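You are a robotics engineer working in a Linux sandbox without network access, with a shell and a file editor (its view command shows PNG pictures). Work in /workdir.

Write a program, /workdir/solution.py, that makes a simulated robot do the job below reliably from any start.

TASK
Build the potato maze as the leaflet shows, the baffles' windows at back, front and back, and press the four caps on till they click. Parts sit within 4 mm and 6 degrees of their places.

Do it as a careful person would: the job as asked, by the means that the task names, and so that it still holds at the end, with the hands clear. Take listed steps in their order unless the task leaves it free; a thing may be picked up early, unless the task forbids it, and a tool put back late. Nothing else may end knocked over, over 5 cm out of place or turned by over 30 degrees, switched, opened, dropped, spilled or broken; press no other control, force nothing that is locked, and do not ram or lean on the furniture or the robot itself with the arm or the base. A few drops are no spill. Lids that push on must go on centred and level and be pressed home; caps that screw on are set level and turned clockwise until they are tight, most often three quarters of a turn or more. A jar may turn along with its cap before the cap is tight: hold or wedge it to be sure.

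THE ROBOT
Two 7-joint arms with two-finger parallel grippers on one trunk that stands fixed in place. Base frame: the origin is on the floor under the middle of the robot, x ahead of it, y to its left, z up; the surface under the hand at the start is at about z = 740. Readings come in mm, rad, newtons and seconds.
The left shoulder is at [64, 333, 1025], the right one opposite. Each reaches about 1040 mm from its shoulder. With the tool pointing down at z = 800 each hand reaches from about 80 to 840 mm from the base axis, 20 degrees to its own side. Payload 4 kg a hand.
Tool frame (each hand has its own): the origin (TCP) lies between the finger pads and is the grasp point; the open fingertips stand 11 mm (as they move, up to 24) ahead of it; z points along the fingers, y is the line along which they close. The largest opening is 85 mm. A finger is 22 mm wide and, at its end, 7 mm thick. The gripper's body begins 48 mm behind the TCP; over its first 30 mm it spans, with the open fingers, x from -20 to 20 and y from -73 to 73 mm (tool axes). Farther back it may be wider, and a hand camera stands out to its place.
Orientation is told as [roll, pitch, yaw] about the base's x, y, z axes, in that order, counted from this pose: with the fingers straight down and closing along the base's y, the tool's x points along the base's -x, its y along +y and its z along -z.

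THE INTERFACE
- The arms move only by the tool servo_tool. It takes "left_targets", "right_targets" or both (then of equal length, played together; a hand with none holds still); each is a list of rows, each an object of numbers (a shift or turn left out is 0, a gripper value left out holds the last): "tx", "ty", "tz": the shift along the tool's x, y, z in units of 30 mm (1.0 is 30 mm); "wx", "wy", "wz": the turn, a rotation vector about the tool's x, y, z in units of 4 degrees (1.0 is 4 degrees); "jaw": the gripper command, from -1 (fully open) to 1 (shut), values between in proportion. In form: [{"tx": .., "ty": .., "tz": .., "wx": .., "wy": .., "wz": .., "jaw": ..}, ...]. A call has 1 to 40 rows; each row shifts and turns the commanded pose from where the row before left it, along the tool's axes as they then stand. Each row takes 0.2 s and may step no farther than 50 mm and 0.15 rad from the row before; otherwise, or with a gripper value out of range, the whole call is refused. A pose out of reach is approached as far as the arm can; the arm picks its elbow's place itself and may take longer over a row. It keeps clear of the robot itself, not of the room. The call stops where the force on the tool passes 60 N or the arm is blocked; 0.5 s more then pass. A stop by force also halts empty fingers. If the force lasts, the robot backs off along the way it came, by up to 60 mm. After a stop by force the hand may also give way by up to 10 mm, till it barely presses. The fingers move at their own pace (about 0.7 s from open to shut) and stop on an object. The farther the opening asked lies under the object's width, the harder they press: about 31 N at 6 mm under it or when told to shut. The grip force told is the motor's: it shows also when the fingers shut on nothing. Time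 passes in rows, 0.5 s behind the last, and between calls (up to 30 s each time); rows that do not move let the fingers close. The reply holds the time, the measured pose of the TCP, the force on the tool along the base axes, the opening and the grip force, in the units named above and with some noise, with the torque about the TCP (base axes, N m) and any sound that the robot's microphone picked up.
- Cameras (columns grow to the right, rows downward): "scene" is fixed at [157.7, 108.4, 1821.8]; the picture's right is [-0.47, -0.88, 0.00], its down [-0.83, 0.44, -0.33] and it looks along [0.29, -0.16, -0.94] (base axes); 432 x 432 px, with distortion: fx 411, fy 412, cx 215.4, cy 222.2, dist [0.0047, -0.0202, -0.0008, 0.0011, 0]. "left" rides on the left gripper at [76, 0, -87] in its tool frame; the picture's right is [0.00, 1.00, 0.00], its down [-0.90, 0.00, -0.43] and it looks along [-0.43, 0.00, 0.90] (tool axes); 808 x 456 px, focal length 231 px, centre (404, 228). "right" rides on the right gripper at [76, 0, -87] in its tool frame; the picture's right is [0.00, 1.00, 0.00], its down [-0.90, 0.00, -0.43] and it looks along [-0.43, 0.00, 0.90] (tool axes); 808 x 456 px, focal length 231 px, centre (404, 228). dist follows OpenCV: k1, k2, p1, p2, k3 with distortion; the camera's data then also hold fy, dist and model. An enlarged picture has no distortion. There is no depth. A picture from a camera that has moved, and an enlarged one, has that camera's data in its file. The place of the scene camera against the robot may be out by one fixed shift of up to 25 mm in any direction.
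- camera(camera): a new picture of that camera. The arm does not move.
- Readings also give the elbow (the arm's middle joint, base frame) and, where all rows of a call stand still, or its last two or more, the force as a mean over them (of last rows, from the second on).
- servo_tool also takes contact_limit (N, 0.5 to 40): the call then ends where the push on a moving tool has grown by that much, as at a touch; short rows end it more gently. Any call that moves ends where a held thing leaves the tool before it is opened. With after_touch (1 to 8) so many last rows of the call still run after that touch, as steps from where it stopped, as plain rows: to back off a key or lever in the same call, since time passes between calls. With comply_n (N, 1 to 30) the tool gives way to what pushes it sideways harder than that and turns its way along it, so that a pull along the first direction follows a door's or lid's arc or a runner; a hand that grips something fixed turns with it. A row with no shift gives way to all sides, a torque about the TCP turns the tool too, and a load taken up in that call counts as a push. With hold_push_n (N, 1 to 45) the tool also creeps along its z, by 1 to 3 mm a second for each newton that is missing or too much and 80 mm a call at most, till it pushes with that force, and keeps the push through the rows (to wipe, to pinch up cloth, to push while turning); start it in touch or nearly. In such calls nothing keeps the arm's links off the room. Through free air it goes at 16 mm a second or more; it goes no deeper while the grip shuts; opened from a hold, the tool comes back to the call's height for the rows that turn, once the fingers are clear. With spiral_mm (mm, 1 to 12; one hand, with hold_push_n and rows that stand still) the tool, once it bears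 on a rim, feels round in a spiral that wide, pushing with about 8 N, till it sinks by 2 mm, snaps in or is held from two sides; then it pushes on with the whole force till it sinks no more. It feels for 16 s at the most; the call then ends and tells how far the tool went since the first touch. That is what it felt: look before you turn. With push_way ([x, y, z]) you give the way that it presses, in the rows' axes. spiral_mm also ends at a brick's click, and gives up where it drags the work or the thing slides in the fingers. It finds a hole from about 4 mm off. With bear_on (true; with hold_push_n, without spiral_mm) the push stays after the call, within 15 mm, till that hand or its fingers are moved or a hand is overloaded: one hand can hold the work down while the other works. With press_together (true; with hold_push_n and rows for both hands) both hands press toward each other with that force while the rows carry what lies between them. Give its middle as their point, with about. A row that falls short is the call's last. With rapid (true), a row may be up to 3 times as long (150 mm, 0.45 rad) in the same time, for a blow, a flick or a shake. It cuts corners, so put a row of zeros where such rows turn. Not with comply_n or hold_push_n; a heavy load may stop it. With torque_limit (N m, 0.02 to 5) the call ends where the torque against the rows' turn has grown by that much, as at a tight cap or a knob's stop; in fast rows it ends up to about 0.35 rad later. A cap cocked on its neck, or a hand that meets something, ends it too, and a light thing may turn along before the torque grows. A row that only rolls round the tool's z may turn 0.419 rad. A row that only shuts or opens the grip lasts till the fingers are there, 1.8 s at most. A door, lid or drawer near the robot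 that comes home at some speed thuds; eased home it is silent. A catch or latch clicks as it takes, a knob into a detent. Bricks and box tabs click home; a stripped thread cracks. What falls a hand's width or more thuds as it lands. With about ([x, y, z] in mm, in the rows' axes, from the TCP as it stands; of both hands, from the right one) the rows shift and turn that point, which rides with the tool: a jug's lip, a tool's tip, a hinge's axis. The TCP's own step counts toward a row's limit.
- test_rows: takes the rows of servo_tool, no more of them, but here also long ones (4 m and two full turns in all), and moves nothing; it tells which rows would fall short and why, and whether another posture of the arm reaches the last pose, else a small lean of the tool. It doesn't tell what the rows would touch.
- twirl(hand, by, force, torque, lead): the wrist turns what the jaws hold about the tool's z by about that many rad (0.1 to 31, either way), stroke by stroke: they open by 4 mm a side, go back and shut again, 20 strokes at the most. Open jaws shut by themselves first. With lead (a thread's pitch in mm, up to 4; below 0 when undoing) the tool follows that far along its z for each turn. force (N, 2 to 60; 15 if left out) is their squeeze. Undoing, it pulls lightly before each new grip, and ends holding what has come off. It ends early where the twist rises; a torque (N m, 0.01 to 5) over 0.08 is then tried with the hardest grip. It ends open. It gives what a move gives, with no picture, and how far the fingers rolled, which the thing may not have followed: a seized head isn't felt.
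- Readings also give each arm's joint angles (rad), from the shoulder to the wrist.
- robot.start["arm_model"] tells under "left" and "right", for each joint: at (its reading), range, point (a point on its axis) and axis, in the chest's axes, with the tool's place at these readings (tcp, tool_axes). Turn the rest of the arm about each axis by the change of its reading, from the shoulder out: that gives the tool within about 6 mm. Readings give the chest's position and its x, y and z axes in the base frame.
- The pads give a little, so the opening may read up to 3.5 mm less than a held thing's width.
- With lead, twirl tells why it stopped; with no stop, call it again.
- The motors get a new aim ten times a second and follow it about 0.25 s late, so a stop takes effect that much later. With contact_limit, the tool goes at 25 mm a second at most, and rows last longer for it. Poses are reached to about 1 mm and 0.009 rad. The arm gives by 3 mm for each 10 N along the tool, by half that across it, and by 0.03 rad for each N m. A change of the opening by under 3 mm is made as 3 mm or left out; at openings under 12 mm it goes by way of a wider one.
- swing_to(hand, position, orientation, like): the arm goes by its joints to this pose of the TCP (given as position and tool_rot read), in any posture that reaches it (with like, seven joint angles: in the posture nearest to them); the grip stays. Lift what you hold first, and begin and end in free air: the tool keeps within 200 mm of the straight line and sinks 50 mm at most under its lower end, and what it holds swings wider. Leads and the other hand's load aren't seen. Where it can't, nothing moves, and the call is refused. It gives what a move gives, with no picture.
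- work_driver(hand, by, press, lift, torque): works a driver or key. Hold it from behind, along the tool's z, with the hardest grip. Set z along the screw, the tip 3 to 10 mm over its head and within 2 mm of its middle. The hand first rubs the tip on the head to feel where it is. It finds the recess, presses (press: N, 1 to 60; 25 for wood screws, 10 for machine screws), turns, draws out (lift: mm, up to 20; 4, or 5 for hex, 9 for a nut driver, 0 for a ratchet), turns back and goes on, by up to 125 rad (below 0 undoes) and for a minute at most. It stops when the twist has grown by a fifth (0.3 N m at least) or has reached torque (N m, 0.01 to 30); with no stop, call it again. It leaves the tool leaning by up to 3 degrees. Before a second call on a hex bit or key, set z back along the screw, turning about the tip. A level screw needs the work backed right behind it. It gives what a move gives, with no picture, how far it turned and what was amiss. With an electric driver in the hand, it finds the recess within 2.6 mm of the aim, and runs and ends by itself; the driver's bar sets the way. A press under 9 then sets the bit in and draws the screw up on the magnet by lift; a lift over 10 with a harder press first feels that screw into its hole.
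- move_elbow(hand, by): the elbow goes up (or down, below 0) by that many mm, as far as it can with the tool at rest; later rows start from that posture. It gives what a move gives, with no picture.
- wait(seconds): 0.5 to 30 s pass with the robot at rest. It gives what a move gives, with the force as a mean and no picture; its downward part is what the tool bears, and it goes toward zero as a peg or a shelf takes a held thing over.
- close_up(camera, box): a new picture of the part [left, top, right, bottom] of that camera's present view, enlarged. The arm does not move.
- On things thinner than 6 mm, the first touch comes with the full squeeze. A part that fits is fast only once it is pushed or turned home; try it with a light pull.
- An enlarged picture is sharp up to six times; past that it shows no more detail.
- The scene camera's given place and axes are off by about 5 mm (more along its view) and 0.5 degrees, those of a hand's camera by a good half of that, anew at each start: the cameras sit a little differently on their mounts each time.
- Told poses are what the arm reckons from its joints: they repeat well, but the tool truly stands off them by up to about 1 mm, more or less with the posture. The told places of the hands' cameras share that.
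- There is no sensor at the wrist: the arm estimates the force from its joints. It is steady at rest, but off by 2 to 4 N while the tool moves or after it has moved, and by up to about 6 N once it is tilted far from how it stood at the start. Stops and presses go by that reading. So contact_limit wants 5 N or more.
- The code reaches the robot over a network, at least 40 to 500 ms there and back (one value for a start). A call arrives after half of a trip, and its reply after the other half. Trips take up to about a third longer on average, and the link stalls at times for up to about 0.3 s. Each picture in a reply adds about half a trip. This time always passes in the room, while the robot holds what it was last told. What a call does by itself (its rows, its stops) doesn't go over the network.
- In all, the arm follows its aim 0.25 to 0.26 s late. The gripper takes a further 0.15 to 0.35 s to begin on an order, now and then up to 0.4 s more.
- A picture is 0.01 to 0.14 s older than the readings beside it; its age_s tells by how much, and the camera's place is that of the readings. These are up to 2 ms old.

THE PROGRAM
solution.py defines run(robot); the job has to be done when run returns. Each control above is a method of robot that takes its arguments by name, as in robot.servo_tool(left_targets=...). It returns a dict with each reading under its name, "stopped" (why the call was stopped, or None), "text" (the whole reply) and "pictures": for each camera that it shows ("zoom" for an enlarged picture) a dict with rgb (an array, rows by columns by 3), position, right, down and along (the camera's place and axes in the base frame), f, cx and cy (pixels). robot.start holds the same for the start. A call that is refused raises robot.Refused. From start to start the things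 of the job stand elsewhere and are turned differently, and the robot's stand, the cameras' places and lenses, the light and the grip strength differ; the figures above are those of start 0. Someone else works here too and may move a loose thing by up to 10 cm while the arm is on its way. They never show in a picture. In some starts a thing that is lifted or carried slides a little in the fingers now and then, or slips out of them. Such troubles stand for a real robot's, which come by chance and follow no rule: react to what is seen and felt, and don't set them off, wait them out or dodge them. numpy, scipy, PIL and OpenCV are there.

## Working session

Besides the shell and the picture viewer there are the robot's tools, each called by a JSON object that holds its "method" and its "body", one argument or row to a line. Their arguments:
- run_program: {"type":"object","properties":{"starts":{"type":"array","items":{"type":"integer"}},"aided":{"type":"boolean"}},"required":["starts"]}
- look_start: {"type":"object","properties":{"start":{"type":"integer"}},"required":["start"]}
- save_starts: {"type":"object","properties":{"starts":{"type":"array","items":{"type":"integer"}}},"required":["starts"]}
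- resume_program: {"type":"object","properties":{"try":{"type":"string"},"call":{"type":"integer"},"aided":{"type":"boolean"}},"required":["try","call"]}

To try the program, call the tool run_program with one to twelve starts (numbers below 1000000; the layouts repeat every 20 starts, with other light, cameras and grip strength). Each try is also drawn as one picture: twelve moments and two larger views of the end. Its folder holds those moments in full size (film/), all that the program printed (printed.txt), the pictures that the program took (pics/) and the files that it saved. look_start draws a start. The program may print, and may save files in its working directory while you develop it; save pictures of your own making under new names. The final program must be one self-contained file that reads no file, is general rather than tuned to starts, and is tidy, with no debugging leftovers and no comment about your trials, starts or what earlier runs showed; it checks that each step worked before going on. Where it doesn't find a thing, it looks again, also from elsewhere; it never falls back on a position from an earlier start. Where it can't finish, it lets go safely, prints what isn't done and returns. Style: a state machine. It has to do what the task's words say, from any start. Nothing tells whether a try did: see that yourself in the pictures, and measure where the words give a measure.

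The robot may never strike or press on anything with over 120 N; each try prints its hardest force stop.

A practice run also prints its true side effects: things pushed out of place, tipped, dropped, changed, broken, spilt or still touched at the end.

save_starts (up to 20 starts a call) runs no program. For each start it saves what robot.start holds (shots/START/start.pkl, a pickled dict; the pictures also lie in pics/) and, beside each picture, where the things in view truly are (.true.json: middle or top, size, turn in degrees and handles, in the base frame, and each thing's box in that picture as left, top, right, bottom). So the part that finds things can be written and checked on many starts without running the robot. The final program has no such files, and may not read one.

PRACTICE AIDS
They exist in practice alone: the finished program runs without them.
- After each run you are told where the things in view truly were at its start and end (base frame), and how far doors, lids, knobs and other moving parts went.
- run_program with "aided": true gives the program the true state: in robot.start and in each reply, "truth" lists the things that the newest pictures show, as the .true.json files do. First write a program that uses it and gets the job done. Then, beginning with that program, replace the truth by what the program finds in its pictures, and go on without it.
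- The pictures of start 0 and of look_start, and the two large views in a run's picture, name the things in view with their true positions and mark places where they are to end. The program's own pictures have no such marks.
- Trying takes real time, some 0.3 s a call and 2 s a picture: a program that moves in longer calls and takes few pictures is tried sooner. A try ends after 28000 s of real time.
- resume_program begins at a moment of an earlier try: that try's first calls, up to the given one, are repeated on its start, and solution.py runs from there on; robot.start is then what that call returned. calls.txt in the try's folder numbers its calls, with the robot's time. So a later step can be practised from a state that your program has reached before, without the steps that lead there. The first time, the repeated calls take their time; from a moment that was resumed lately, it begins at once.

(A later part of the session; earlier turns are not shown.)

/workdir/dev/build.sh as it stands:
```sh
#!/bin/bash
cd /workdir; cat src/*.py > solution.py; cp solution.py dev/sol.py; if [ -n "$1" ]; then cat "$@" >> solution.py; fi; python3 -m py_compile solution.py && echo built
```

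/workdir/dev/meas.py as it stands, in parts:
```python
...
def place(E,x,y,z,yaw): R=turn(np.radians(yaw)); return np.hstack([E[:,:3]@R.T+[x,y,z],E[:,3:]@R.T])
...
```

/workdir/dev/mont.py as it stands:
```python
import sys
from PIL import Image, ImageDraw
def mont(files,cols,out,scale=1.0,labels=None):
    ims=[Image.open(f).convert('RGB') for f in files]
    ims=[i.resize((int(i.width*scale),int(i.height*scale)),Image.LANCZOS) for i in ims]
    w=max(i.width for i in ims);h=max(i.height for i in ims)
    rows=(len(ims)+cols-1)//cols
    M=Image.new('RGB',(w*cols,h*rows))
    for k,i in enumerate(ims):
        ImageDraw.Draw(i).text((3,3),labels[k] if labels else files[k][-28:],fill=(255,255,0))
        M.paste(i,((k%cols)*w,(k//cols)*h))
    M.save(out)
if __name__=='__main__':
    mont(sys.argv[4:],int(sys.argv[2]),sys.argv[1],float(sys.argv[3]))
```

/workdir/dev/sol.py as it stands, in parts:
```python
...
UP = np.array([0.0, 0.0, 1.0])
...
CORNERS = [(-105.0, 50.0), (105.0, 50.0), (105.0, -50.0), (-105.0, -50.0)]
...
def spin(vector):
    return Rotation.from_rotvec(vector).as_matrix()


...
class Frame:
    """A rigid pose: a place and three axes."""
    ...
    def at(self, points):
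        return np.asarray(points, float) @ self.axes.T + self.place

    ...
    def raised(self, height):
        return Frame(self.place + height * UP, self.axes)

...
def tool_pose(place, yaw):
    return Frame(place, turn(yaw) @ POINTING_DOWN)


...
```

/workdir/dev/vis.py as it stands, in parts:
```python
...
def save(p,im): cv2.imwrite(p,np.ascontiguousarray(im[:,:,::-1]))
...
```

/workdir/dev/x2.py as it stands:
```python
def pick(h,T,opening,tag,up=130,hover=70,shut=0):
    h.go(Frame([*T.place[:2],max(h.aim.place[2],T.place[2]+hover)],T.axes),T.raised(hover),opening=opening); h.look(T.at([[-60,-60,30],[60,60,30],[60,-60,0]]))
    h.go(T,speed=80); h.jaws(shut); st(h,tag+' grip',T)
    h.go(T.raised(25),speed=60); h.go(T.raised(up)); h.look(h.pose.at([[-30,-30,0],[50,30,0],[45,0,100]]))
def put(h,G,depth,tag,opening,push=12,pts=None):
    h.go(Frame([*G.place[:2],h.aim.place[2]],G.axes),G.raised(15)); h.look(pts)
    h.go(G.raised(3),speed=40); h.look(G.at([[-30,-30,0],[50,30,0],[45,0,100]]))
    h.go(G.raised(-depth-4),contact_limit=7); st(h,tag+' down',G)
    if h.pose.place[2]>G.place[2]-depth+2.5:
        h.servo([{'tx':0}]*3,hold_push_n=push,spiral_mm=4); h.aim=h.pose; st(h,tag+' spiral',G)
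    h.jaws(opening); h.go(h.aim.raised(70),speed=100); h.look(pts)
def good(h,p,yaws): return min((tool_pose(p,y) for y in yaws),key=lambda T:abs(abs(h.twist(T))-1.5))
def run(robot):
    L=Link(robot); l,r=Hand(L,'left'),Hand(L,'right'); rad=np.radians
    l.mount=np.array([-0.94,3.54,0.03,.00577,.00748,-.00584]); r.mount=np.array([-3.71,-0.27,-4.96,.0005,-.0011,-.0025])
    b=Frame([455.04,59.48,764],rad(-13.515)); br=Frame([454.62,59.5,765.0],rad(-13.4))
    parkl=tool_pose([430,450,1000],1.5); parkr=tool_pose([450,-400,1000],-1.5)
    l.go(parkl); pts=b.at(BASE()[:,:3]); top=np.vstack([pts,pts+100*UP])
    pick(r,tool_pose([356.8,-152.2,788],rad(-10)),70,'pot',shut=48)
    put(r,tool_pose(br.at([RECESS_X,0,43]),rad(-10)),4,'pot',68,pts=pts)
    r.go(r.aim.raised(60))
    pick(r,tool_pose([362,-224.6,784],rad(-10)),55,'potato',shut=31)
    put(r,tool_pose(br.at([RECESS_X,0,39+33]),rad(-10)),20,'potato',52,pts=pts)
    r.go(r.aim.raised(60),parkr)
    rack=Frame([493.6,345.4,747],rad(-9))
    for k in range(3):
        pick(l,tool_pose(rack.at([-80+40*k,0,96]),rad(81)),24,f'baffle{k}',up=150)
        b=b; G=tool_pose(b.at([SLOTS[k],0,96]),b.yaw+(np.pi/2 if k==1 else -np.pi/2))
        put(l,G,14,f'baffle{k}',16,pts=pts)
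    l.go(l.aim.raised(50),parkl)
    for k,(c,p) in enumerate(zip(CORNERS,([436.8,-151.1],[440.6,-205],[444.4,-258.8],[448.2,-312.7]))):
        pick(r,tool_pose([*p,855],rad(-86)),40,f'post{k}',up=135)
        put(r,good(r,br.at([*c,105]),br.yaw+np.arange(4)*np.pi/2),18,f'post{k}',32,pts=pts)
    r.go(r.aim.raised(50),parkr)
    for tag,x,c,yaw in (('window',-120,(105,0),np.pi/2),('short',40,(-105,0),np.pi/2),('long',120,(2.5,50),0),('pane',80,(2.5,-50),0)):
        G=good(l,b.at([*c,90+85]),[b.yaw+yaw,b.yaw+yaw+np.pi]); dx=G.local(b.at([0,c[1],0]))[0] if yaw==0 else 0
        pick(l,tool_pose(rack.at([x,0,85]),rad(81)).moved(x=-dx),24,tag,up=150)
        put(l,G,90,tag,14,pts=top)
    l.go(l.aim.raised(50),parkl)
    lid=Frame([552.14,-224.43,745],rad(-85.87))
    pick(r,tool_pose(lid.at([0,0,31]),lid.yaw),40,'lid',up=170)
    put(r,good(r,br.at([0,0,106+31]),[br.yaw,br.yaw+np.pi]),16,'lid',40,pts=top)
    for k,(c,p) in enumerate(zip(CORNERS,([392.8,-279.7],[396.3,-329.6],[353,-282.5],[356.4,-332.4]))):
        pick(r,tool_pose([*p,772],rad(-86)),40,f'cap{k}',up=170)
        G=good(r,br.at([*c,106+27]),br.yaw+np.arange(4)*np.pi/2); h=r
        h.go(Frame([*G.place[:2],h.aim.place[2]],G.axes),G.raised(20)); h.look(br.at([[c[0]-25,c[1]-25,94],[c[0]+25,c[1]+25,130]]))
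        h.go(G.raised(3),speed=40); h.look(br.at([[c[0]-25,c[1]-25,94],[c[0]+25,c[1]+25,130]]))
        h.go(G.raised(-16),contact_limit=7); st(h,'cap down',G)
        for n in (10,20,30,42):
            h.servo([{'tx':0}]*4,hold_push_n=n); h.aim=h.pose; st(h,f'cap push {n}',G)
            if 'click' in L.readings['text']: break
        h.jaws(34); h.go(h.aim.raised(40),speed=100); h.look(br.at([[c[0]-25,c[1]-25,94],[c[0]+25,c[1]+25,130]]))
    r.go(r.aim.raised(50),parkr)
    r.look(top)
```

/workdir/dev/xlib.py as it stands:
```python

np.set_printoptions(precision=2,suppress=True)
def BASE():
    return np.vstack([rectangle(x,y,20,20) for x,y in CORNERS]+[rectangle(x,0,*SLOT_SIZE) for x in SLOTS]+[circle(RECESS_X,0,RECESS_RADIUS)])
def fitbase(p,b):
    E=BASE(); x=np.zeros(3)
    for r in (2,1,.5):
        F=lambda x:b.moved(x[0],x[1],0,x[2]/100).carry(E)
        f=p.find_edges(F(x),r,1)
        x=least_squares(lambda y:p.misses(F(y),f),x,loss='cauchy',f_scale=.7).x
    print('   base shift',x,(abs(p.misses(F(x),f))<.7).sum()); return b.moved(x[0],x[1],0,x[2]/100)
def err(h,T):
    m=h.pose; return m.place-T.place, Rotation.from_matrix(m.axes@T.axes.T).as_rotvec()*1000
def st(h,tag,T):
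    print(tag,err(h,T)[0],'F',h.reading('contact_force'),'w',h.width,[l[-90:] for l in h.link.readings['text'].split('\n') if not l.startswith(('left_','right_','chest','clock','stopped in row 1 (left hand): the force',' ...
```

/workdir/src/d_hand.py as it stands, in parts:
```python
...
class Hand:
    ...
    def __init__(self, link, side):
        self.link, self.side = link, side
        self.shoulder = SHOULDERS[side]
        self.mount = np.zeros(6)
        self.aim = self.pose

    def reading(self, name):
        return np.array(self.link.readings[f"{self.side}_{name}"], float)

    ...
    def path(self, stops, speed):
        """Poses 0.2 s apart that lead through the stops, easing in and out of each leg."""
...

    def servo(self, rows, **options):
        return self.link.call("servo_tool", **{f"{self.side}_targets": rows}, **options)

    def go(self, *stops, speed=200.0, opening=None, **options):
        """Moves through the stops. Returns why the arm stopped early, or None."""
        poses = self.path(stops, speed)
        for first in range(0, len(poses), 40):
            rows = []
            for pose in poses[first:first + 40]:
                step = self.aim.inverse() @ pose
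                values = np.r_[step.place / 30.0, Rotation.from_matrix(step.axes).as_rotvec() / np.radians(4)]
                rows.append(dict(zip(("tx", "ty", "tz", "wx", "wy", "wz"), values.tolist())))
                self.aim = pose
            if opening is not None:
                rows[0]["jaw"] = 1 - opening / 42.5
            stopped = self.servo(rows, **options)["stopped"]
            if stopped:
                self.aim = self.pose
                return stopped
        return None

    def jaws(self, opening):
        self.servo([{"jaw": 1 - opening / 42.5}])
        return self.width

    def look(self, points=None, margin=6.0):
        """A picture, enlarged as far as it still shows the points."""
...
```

View /workdir/runs/010_start7/film.png

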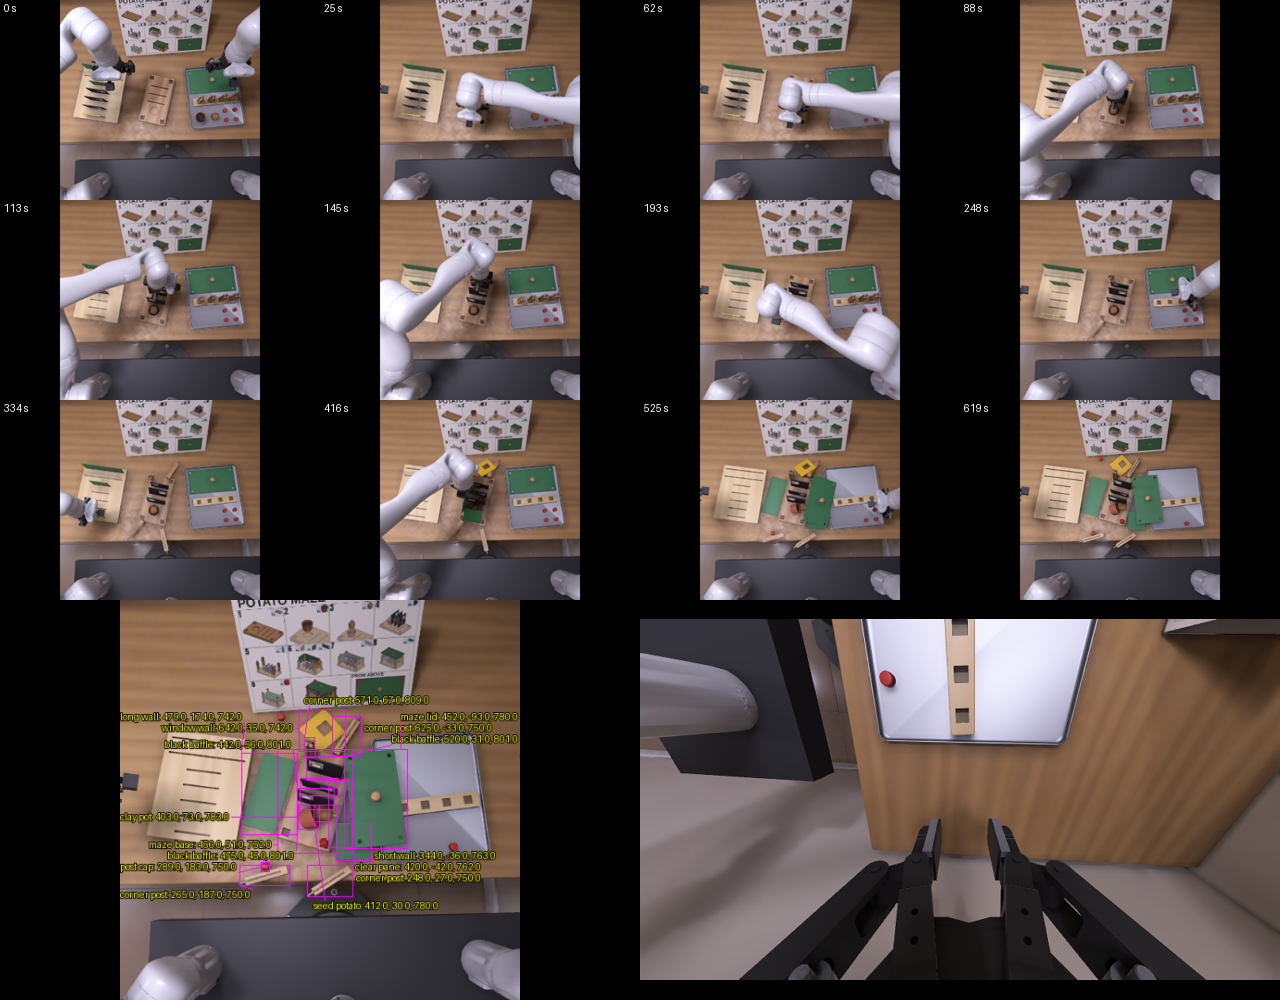

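```bash
cd /workdir
awk 'NR<=82{printf "%s:%.1f%s ", $1, $2-p, substr($4,1,1); p=$2}' runs/010_start7/calls.txt; echo; ls runs/010_start7/pics/*.png | xargs -n1 basename | head -50| tr '\n' ' '; python3 dev/mont.py v/a.png 3 0.65 $(ls runs/010_start7/pics/*.png | sed -n '4,13p;29,33p')
```

```text
1:3.3s 2:3.3s 3:0.3c 4:2.2s 5:1.8s 6:1.7s 7:1.8s 8:0.2c 9:3.5s 10:0.3c 11:1.2s 12:0.3c 13:1.3s 14:1.8s 15:2.0s 16:0.2c 17:1.3s 18:3.1s 19:0.2c 20:2.4s 21:2.0s 22:1.8s 23:1.7s 24:0.3c 25:3.2s 26:0.3c 27:1.3s 28:0.2c 29:2.0s 30:17.3s 31:1.8s 32:1.9s 33:0.2c 34:4.1s 35:2.8s 36:0.2c 37:2.3s 38:1.5s 39:1.8s 40:1.9s 41:0.3c 42:6.7s 43:0.2c 44:1.3s 45:0.2c 46:2.1s 47:1.3s 48:2.0s 49:0.3c 50:5.9s 51:0.2c 52:2.3s 53:1.5s 54:1.8s 55:2.1s 56:0.2c 57:3.8s 58:0.3c 59:1.3s 60:0.2c 61:1.5s 62:5.9s 63:1.4s 64:1.9s 65:0.2c 66:3.1s 67:0.3c 68:2.2s 69:1.5s 70:1.8s 71:2.0s 72:0.2c 73:6.7s 74:0.2c 75:1.3s 76:0.2c 77:2.1s 78:1.5s 79:2.0s 80:0.2c 81:5.9s 82:2.9s 
000_left.png 000_right.png 000_scene.png 004_zoom.png 010_zoom.png 013_zoom.png 015_zoom.png 020_zoom.png 023_zoom.png 030_zoom.png 032_zoom.png 035_zoom.png 041_zoom.png 045_zoom.png 052_zoom.png 055_zoom.png 057_zoom.png 062_zoom.png 065_zoom.png 071_zoom.png 074_zoom.png 076_zoom.png 082_zoom.png 085_zoom.png 091_zoom.png 093_zoom.png 096_zoom.png 100_zoom.png 104_zoom.png 110_zoom.png 112_zoom.png 114_zoom.png 121_zoom.png 123_zoom.png 129_zoom.png 131_zoom.png 134_zoom.png 140_zoom.png 142_zoom.png 148_zoom.png 150_zoom.png 152_zoom.png 158_zoom.png 160_zoom.png 166_zoom.png 168_zoom.png 170_zoom.png 176_zoom.png 179_zoom.png 185_zoom.png xargs: basename: terminated by signal 13
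```

View /workdir/v/a.png

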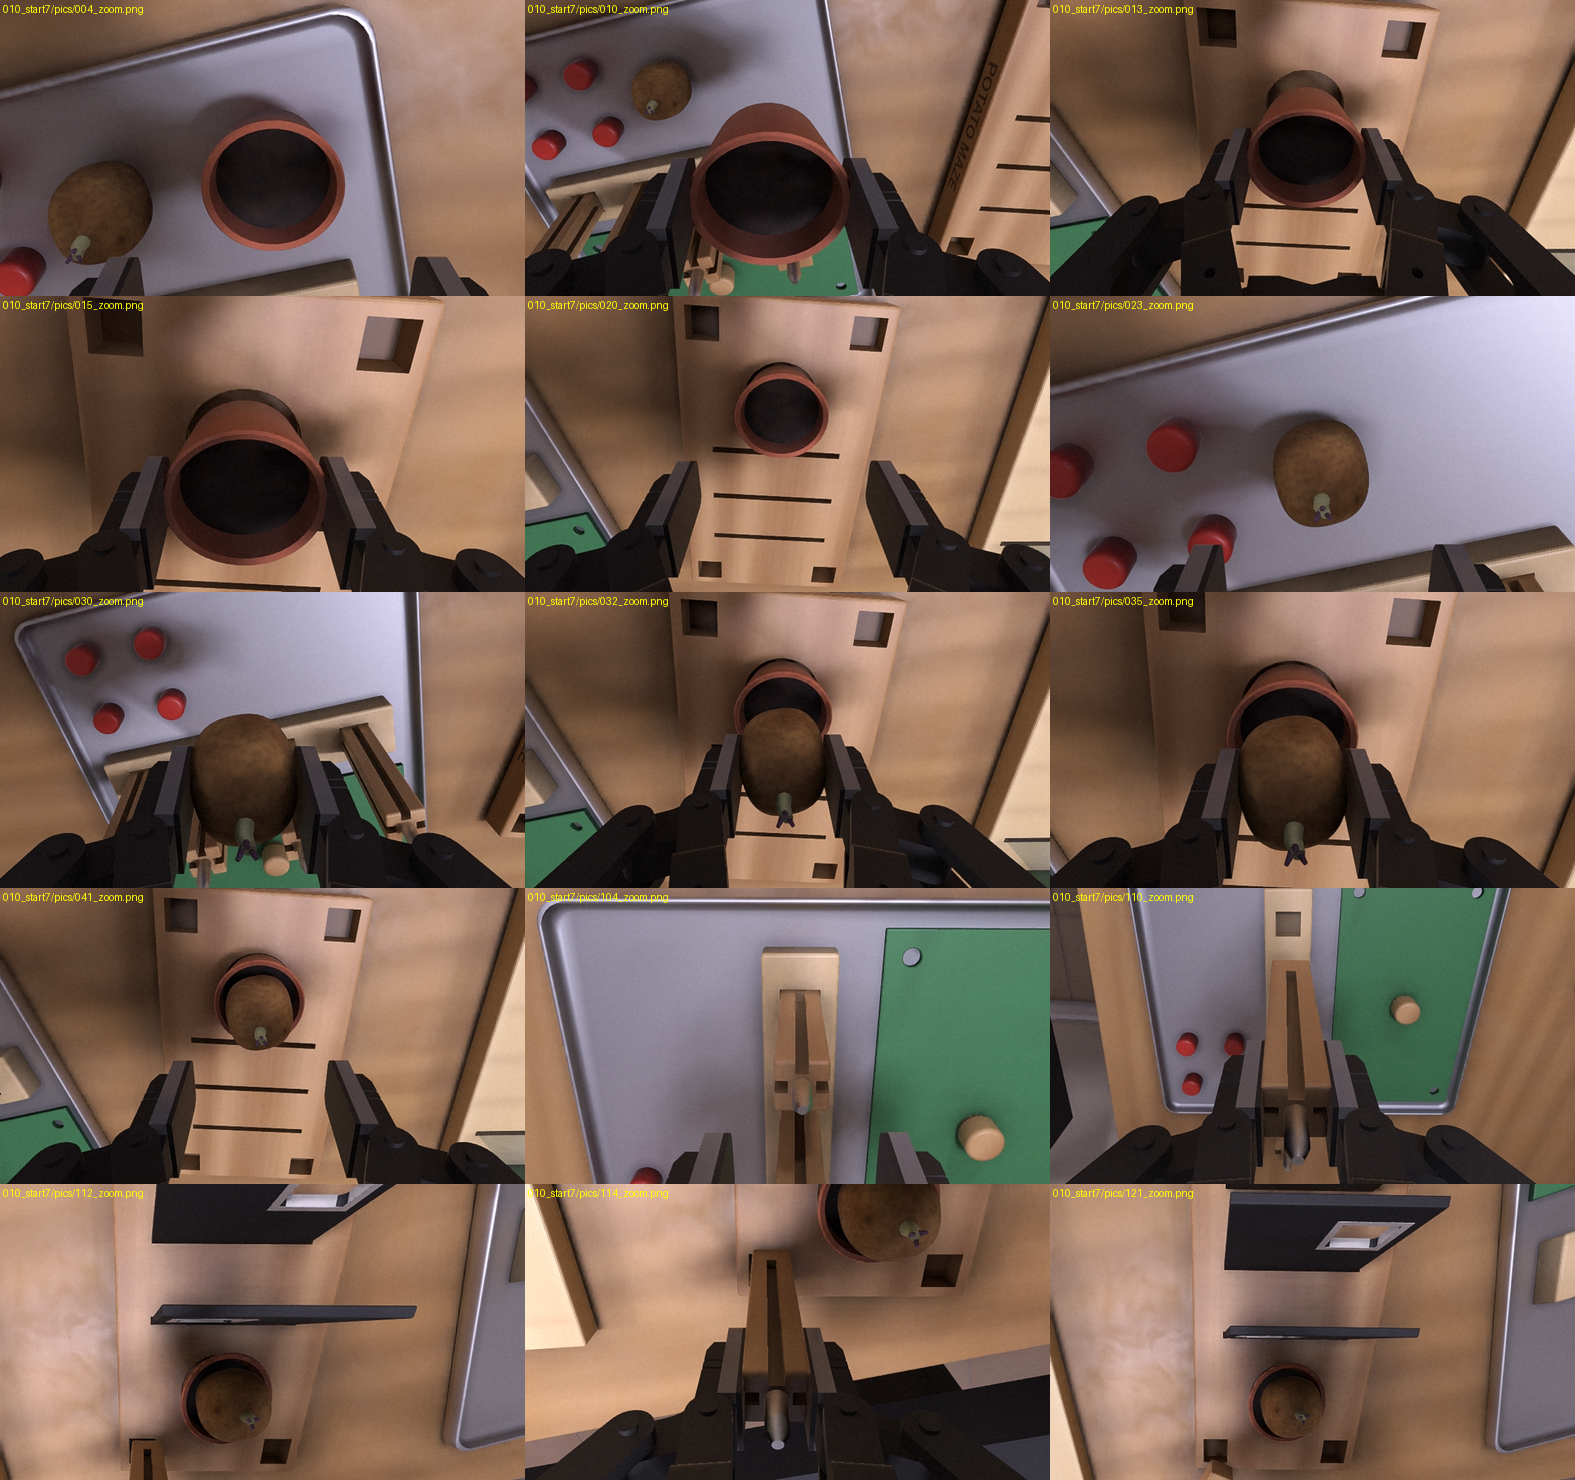

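```bash
cd /workdir; python3 - <<'E'
s=open('src/d_hand.py').read()
s=s.replace("""        self.mount = np.zeros(6)
        self.aim = self.pose
""","""        self.mount = np.zeros(6)
        self.forget_aim()
""")
s=s.replace('''    def servo(self, rows''','''    def forget_aim(self):
        self.aim, self.doubt = self.pose, np.diag([4.0] * 3 + [1e-4] * 3)

    def review_aim(self, shift):
        """Rows add up on the robot's commanded pose, which is not told: a Kalman filter keeps track of it."""
        lever = np.eye(6)
        lever[:3, 3:] = np.cross(shift, np.eye(3))
        doubt = lever @ self.doubt @ lever.T + np.diag([0.005] * 3 + [1e-8] * 3)
        pose = self.pose
        error = np.r_[pose.place - self.aim.place, Rotation.from_matrix(pose.axes @ self.aim.axes.T).as_rotvec()]
        spread = doubt + np.diag([0.16] * 3 + [6e-6, 6e-6, 1.2e-5])
        if error @ np.linalg.solve(spread, error) > 50:
            self.forget_aim()
            return
        gain = doubt @ np.linalg.inv(spread)
        change = gain @ error
        self.aim = Frame(self.aim.place + change[:3], spin(change[3:]) @ self.aim.axes)
        self.doubt = doubt - gain @ doubt

    def servo(self, rows''')
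s=s.replace("""        poses = self.path(stops, speed)
""","""        poses, origin = self.path(stops, speed), self.aim.place
""")
s=s.replace("""                self.aim = self.pose
                return stopped
        return None
""","""                self.forget_aim()
                return stopped
        self.review_aim(self.aim.place - origin)
        return None
""")
open('src/d_hand.py','w').write(s)
s=open('dev/x2.py').read()
s=s.replace("h.aim=h.pose","h.forget_aim()")
a=s.index("    l.go(parkl); pts"); b=s.index("    for k,(c,p) in enumerate(zip(CORNERS,([436.8")
s=s[:a]+"    pts=b.at(BASE()[:,:3]); top=np.vstack([pts,pts+100*UP]); rack=Frame([493.6,345.4,747],rad(-9))\n"+s[b:]
s=s.replace("""    h.jaws(opening); h.go""","""    if h.pose.place[2]>G.place[2]-depth+2.5: h.look(); raise SystemExit
    h.jaws(opening); h.go""")
s=s.replace("855],rad(-86)","851],rad(-86)").replace("br.at([*c,105])","br.at([*c,101])")
s=s.replace("h.go(T,speed=80); h.jaws","h.go(T.raised(10),speed=100); h.go(T,speed=80); h.jaws")
s=s[:s.index("    lid=Frame")]
open('dev/x3.py','w').write(s)
E
python3 -c "
import numpy as np
print(np.cross([1,2,3.],np.eye(3))@[0,0,1.], np.cross([0,0,1.],[1,2,3.]))"; dev/build.sh dev/xlib.py dev/x3.py
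```

```text
[-2.  1.  0.] [-2.  1.  0.]
built
```

{"method": "resume_program", "body": {
  "try": "runs/010_start7",
  "call": 81
}}

```text
start 7: the program ran to its end; ended at 368 s after 130 calls; force stops 0; side effects: none; picture: runs/011_start7/film.png
truly, at the start (base frame, mm): maze base middle [454.0, 59.0, 752.0], turned -14.0 degrees; window wall middle [375.0, 364.0, 791.0], turned -99.0 degrees; black baffle middle [414.0, 358.0, 798.0], turned -99.0 degrees; black baffle middle [454.0, 352.0, 798.0], turned -99.0 degrees; black baffle middle [493.0, 345.0, 798.0], turned -99.0 degrees; short wall middle [533.0, 339.0, 791.0], turned -99.0 degrees; clear pane middle [572.0, 332.0, 791.0], turned -99.0 degrees; long wall middle [612.0, 326.0, 791.0], turned -99.0 degrees; corner post middle [437.0, -151.0, 811.0], turned -86.0 degrees; corner post middle [441.0, -205.0, 811.0], turned -86.0 degrees; corner post middle [444.0, -259.0, 811.0], turned -86.0 degrees; corner post middle [448.0, -313.0, 811.0], turned -86.0 degrees; clay pot middle [357.0, -153.0, 762.0], turned -86.0 degrees; seed potato middle [362.0, -225.0, 772.0], turned -86.0 degrees; maze lid middle [552.0, -225.0, 757.0], turned -86.0 degrees; post cap middle [393.0, -280.0, 752.0], turned 94.0 degrees
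truly, at the end (base frame, mm): maze base middle [454.0, 59.0, 752.0], turned -14.0 degrees; window wall middle [557.0, 35.0, 808.0], turned -104.0 degrees; black baffle middle [437.0, 63.0, 801.0], turned 76.0 degrees; black baffle middle [480.0, 54.0, 801.0], turned -104.0 degrees; black baffle middle [514.0, 44.0, 801.0], turned 76.0 degrees; short wall middle [353.0, 84.0, 808.0], turned -103.0 degrees; clear pane middle [444.0, 10.0, 809.0], turned -14.0 degrees; long wall middle [466.0, 107.0, 809.0], turned -14.0 degrees; corner post middle [364.0, 132.0, 809.0], turned 166.0 degrees; corner post middle [568.0, 83.0, 809.0], turned 167.0 degrees; corner post middle [545.0, -14.0, 809.0], turned 166.0 degrees; corner post middle [341.0, 35.0, 809.0], turned 167.0 degrees; clay pot middle [395.0, 74.0, 776.0], turned -82.0 degrees; seed potato middle [395.0, 74.0, 812.0], turned -87.0 degrees; maze lid middle [552.0, -225.0, 757.0], turned -86.0 degrees; post cap middle [393.0, -280.0, 752.0], turned 94.0 degrees
post0 grip [0.4 0.3 0. ] F [ 0.4  0.  -0.2] w 20.0 []
post0 down [  0.93  -0.07 -16.9 ] F [ 0.7 -1.1 -1.1] w 20.0 []
post1 grip [ 0.  -0.1 -0.3] F [-0.1  0.3 -0.6] w 20.0 []
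post1 down [  0.45  -0.61 -17.2 ] F [-0.1 -1.5  0.6] w 20.0 []
post2 grip [ 0.   0.2 -0.3] F [0.4 0.8 0.3] w 20.0 []
post2 down [  0.43  -0.43 -17.2 ] F [ 0.3 -0.2 -0.1] w 20.0 []
post3 grip [-0.2  0.2  0.2] F [1.1 0.  0.2] w 20.0 []
post3 down [  0.41   0.01 -16.9 ] F [-1.1 -1.1 -0.3] w 20.0 []
window grip [ 0.52 -0.37  0.3 ] F [ 0.1 -1.3 -0.9] w 3.5 []
window down [  0.37  -0.24 -89.5 ] F [-1.3  1.9  9.3] w 3.5 []
short grip [ 0.39 -0.54  0.  ] F [0.5 1.  2.3] w 4.0 []
short down [  0.35  -0.42 -89.9 ] F [ 1.3 -1.6  1.4] w 4.0 [" as was asked; the commanded pose now lies on the row's line, as far along as the tool got"]
long grip [0.17 0.04 0.8 ] F [ 0.1 -1.1  1.7] w 4.0 []
long down [ -0.76  -0.11 -89.4 ] F [ 1.1 -1.3  0.9] w 4.0 [" as was asked; the commanded pose now lies on the row's line, as far along as the tool got"]
pane grip [0.08 0.08 0.1 ] F [ 1.4 -1.9  1.7] w 4.0 []
pane down [  0.71  -0.18 -89.9 ] F [ 0.3  0.  -0.9] w 4.0 [" as was asked; the commanded pose now lies on the row's line, as far along as the tool got"]
```

```bash
cd /workdir; tail -2 runs/011_start7/calls.txt; head -2 runs/011_start7/calls.txt
python3 - <<'E'
s=open('dev/x2.py').read()
s=s.replace("h.aim=h.pose","h.forget_aim()")
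a=s.index("    l.go(parkl); pts"); b=s.index("    lid=Frame")
s=s[:a]+"    pts=b.at(BASE()[:,:3]); top=np.vstack([pts,pts+100*UP])\n    r.go(tool_pose(br.at([0,0,200]),br.yaw-np.pi/2)); r.look(top)\n"+s[b:]
s=s.replace("""    h.jaws(opening); h.go""","""    if h.pose.place[2]>G.place[2]-depth+2.5: h.look(); raise SystemExit
    h.jaws(opening); h.go""")
s=s.replace("h.go(T,speed=80); h.jaws","h.go(T.raised(10),speed=100); h.go(T,speed=80); h.jaws")
s=s.replace("h.go(Frame([*T.place[:2],max(h.aim.place[2],T.place[2]+hover)],T.axes)","h.go(Frame([*h.aim.place[:2],950],h.aim.axes),Frame([*T.place[:2],950],T.axes)")
s=s.replace("(10,20,30,42)","(10,15,20,30,42)")
open('dev/x4.py','w').write(s)
E
dev/build.sh dev/xlib.py dev/x4.py
```

```text
210 363.9 s close_up
211 368.1 s servo_tool
1 3.3 s servo_tool
2 6.6 s servo_tool
built
```

{"method": "resume_program", "body": {
  "try": "runs/011_start7",
  "call": 211
}}

```text
start 7: the program ran to its end; ended at 536 s after 104 calls; force stops 0; side effects: none; picture: runs/012_start7/film.png
truly, at the start (base frame, mm): maze base middle [454.0, 59.0, 752.0], turned -14.0 degrees; window wall middle [375.0, 364.0, 791.0], turned -99.0 degrees; black baffle middle [414.0, 358.0, 798.0], turned -99.0 degrees; black baffle middle [454.0, 352.0, 798.0], turned -99.0 degrees; black baffle middle [493.0, 345.0, 798.0], turned -99.0 degrees; short wall middle [533.0, 339.0, 791.0], turned -99.0 degrees; clear pane middle [572.0, 332.0, 791.0], turned -99.0 degrees; long wall middle [612.0, 326.0, 791.0], turned -99.0 degrees; corner post middle [437.0, -151.0, 811.0], turned -86.0 degrees; corner post middle [441.0, -205.0, 811.0], turned -86.0 degrees; corner post middle [444.0, -259.0, 811.0], turned -86.0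 degrees; corner post middle [448.0, -313.0, 811.0], turned -86.0 degrees; clay pot middle [357.0, -153.0, 762.0], turned -86.0 degrees; seed potato middle [362.0, -225.0, 772.0], turned -86.0 degrees; maze lid middle [552.0, -225.0, 757.0], turned -86.0 degrees; post cap middle [393.0, -280.0, 752.0], turned 94.0 degrees
truly, at the end (base frame, mm): maze base middle [455.0, 59.0, 752.0], turned -14.0 degrees; black baffle middle [437.0, 63.0, 801.0], turned 76.0 degrees; black baffle middle [480.0, 54.0, 801.0], turned -104.0 degrees; black baffle middle [514.0, 44.0, 801.0], turned 76.0 degrees; corner post middle [364.0, 133.0, 809.0], turned 166.0 degrees; corner post middle [568.0, 83.0, 809.0], turned 166.0 degrees; corner post middle [545.0, -14.0, 809.0], turned 166.0 degrees; clay pot middle [395.0, 74.0, 776.0], turned -82.0 degrees; seed potato middle [395.0, 74.0, 812.0], turned -87.0 degrees; maze lid middle [454.0, 59.0, 868.0], turned 166.0 degrees; post cap middle [364.0, 133.0, 868.0], turned -14.0 degrees; post cap middle [568.0, 83.0, 868.0], turned -14.0 degrees; post cap middle [545.0, -14.0, 868.0], turned -14.0 degrees; post cap middle [341.0, 35.0, 868.0], turned -14.0 degrees; panel rack middle [495.0, 345.0, 751.0], turned -99.0 degrees; post stand middle [443.0, -232.0, 754.0], turned -86.0 degrees
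lid grip [ 0.06 -0.17  0.8 ] F [-1.5 -0.9 -1.5] w 22.8 []
lid down [  0.48   0.1  -15.3 ] F [-1.  -0.9 -0.9] w 22.8 []
cap0 grip [0.  0.4 0.3] F [-1.7  0.5 -0.8] w 19.5 []
cap down [ 1.23  0.23 -9.1 ] F [ 0.3 -1.2  0.3] w 19.5 []
cap push 10 [ 1.23  1.13 -9.4 ] F [ 0.4 -1.5 10. ] w 19.5 []
cap push 15 [ 2.03  1.83 -9.3 ] F [-0.2 -2.  15.7] w 19.5 []
cap push 20 [ 1.93  2.93 -9.8 ] F [-0.4 -1.9 19.8] w 19.5 []
cap push 30 [  2.73   2.83 -13.2 ] F [-0.9 -3.2 27.4] w 19.5 ['heard: snap']
cap push 42 [  3.03   3.93 -14.7 ] F [-2.9 -6.2 41.6] w 19.5 []
cap1 grip [0.2 0.2 0.4] F [-0.1 -0.6 -2. ] w 19.5 []
cap down [-0.15 -0.11 -8.7 ] F [ 0.2 -0.1  0.4] w 19.5 []
cap push 10 [ 1.25  0.39 -9.2 ] F [-0.2 -0.9  9.4] w 19.5 []
cap push 15 [ 1.25  1.09 -9.5 ] F [-0.7 -0.8 14.2] w 19.5 []
cap push 20 [ 1.95  1.99 -9.5 ] F [-0.7 -0.9 19. ] w 19.5 []
cap push 30 [  3.25   2.09 -12.7 ] F [-1.4 -2.2 26.8] w 19.5 ['heard: snap']
cap push 42 [  3.75   2.29 -14.5 ] F [-4.2 -5.3 41.1] w 19.5 []
cap2 grip [-0.2  0.4  0.2] F [-1.1 -1.1  0.2] w 19.5 []
cap down [ 0.83 -0.03 -9.2 ] F [-1.3 -1.4  0.5] w 19.5 []
cap push 10 [ 1.23  0.47 -9.5 ] F [-1.6 -1.1  9.7] w 19.5 []
cap push 15 [ 1.53  0.97 -9.7 ] F [-1.8 -1.4 14.7] w 19.5 []
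cap push 20 [  2.23   0.87 -10.6 ] F [-2.8 -1.7 19.3] w 19.5 ['heard: snap']
cap push 30 [  3.53   1.17 -13.3 ] F [-3.8 -3.3 27.3] w 19.5 []
cap push 42 [  3.63   1.17 -14.7 ] F [-5.7 -5.7 41.5] w 19.5 []
cap3 grip [-0.2 -0.4  0.4] F [ 1.1 -0.6 -0.1] w 19.5 []
cap down [ 0.61 -0.49 -9.3 ] F [0.5 0.8 0.2] w 19.5 []
cap push 10 [ 1.31  0.81 -9.7 ] F [ 0.9 -0.3 10.2] w 19.5 []
cap push 15 [  0.91   1.11 -10.4 ] F [ 0.2 -0.5 14.8] w 19.5 ['heard: snap']
cap push 20 [  1.41   1.61 -10.6 ] F [-0.8 -0.3 19.3] w 19.5 []
cap push 30 [  2.31   2.11 -14.5 ] F [-1.5 -1.4 26.3] w 19.5 []
cap push 42 [  2.31   2.31 -14.9 ] F [-4.2 -4.1 42.8] w 19.5 []
```

```bash
cd /workdir; ls runs/012_start7/pics/*.png | xargs -n1 basename | tr '\n' ' '; python3 dev/mont.py v/a.png 3 0.65 $(ls runs/012_start7/pics/*.png | sed -n '4,18p'); python3 -c "
from PIL import Image
i=Image.open('runs/012_start7/film.png'); i.crop((0,600,1280,1000)).save('v/b.png')"
```

```text
252_zoom.png 254_zoom.png 261_zoom.png 263_zoom.png 265_zoom.png 269_zoom.png 271_zoom.png 278_zoom.png 280_zoom.png 282_zoom.png 292_zoom.png 294_zoom.png 300_zoom.png 302_zoom.png 305_zoom.png 314_zoom.png 316_zoom.png 323_zoom.png 325_zoom.png 327_zoom.png 336_zoom.png 339_zoom.png 345_zoom.png 347_zoom.png 349_zoom.png 359_zoom.png 361_right.png 
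```

View /workdir/v/a.png

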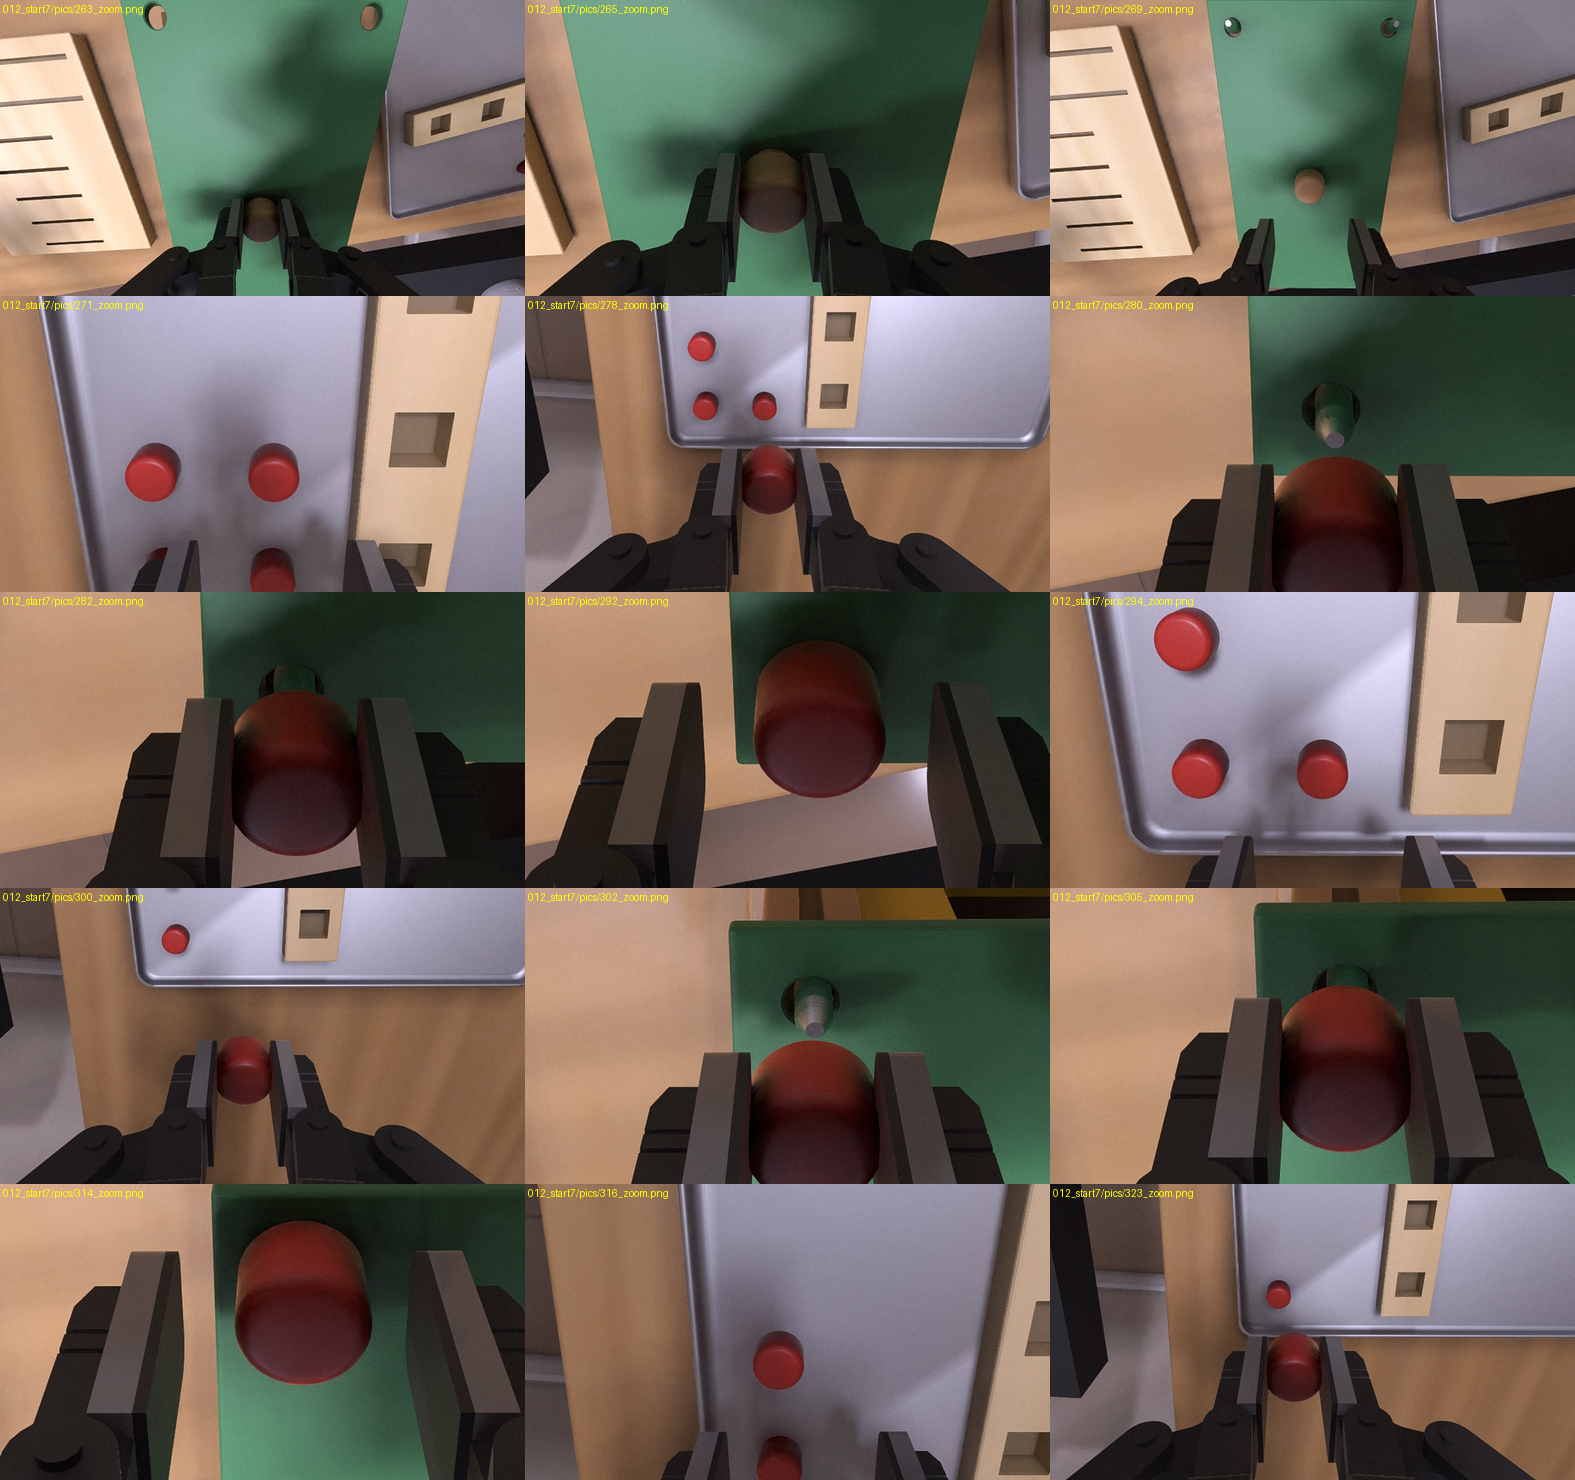

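View /workdir/v/b.png

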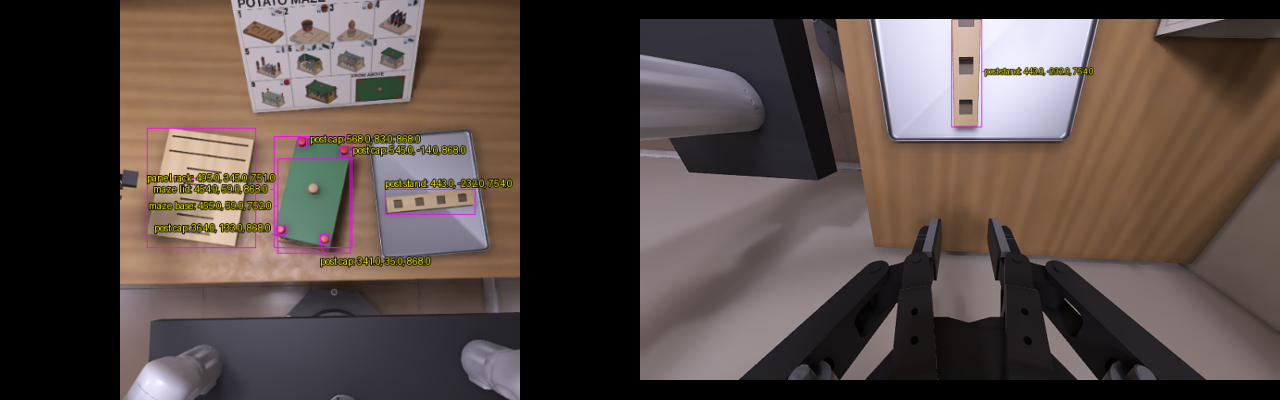

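```bash
cd /workdir
python3 dev/mont.py v/a.png 4 0.6 $(for i in 1 2 3 5 6 8 9 11 13 14 16 18; do echo shots/$i/pics/000_right.png; done) $(for i in 1 2 3 5 6 8 9 11 13 14 16 18; do echo shots/$i/pics/000_left.png; done)
```

```text
(no output)
```

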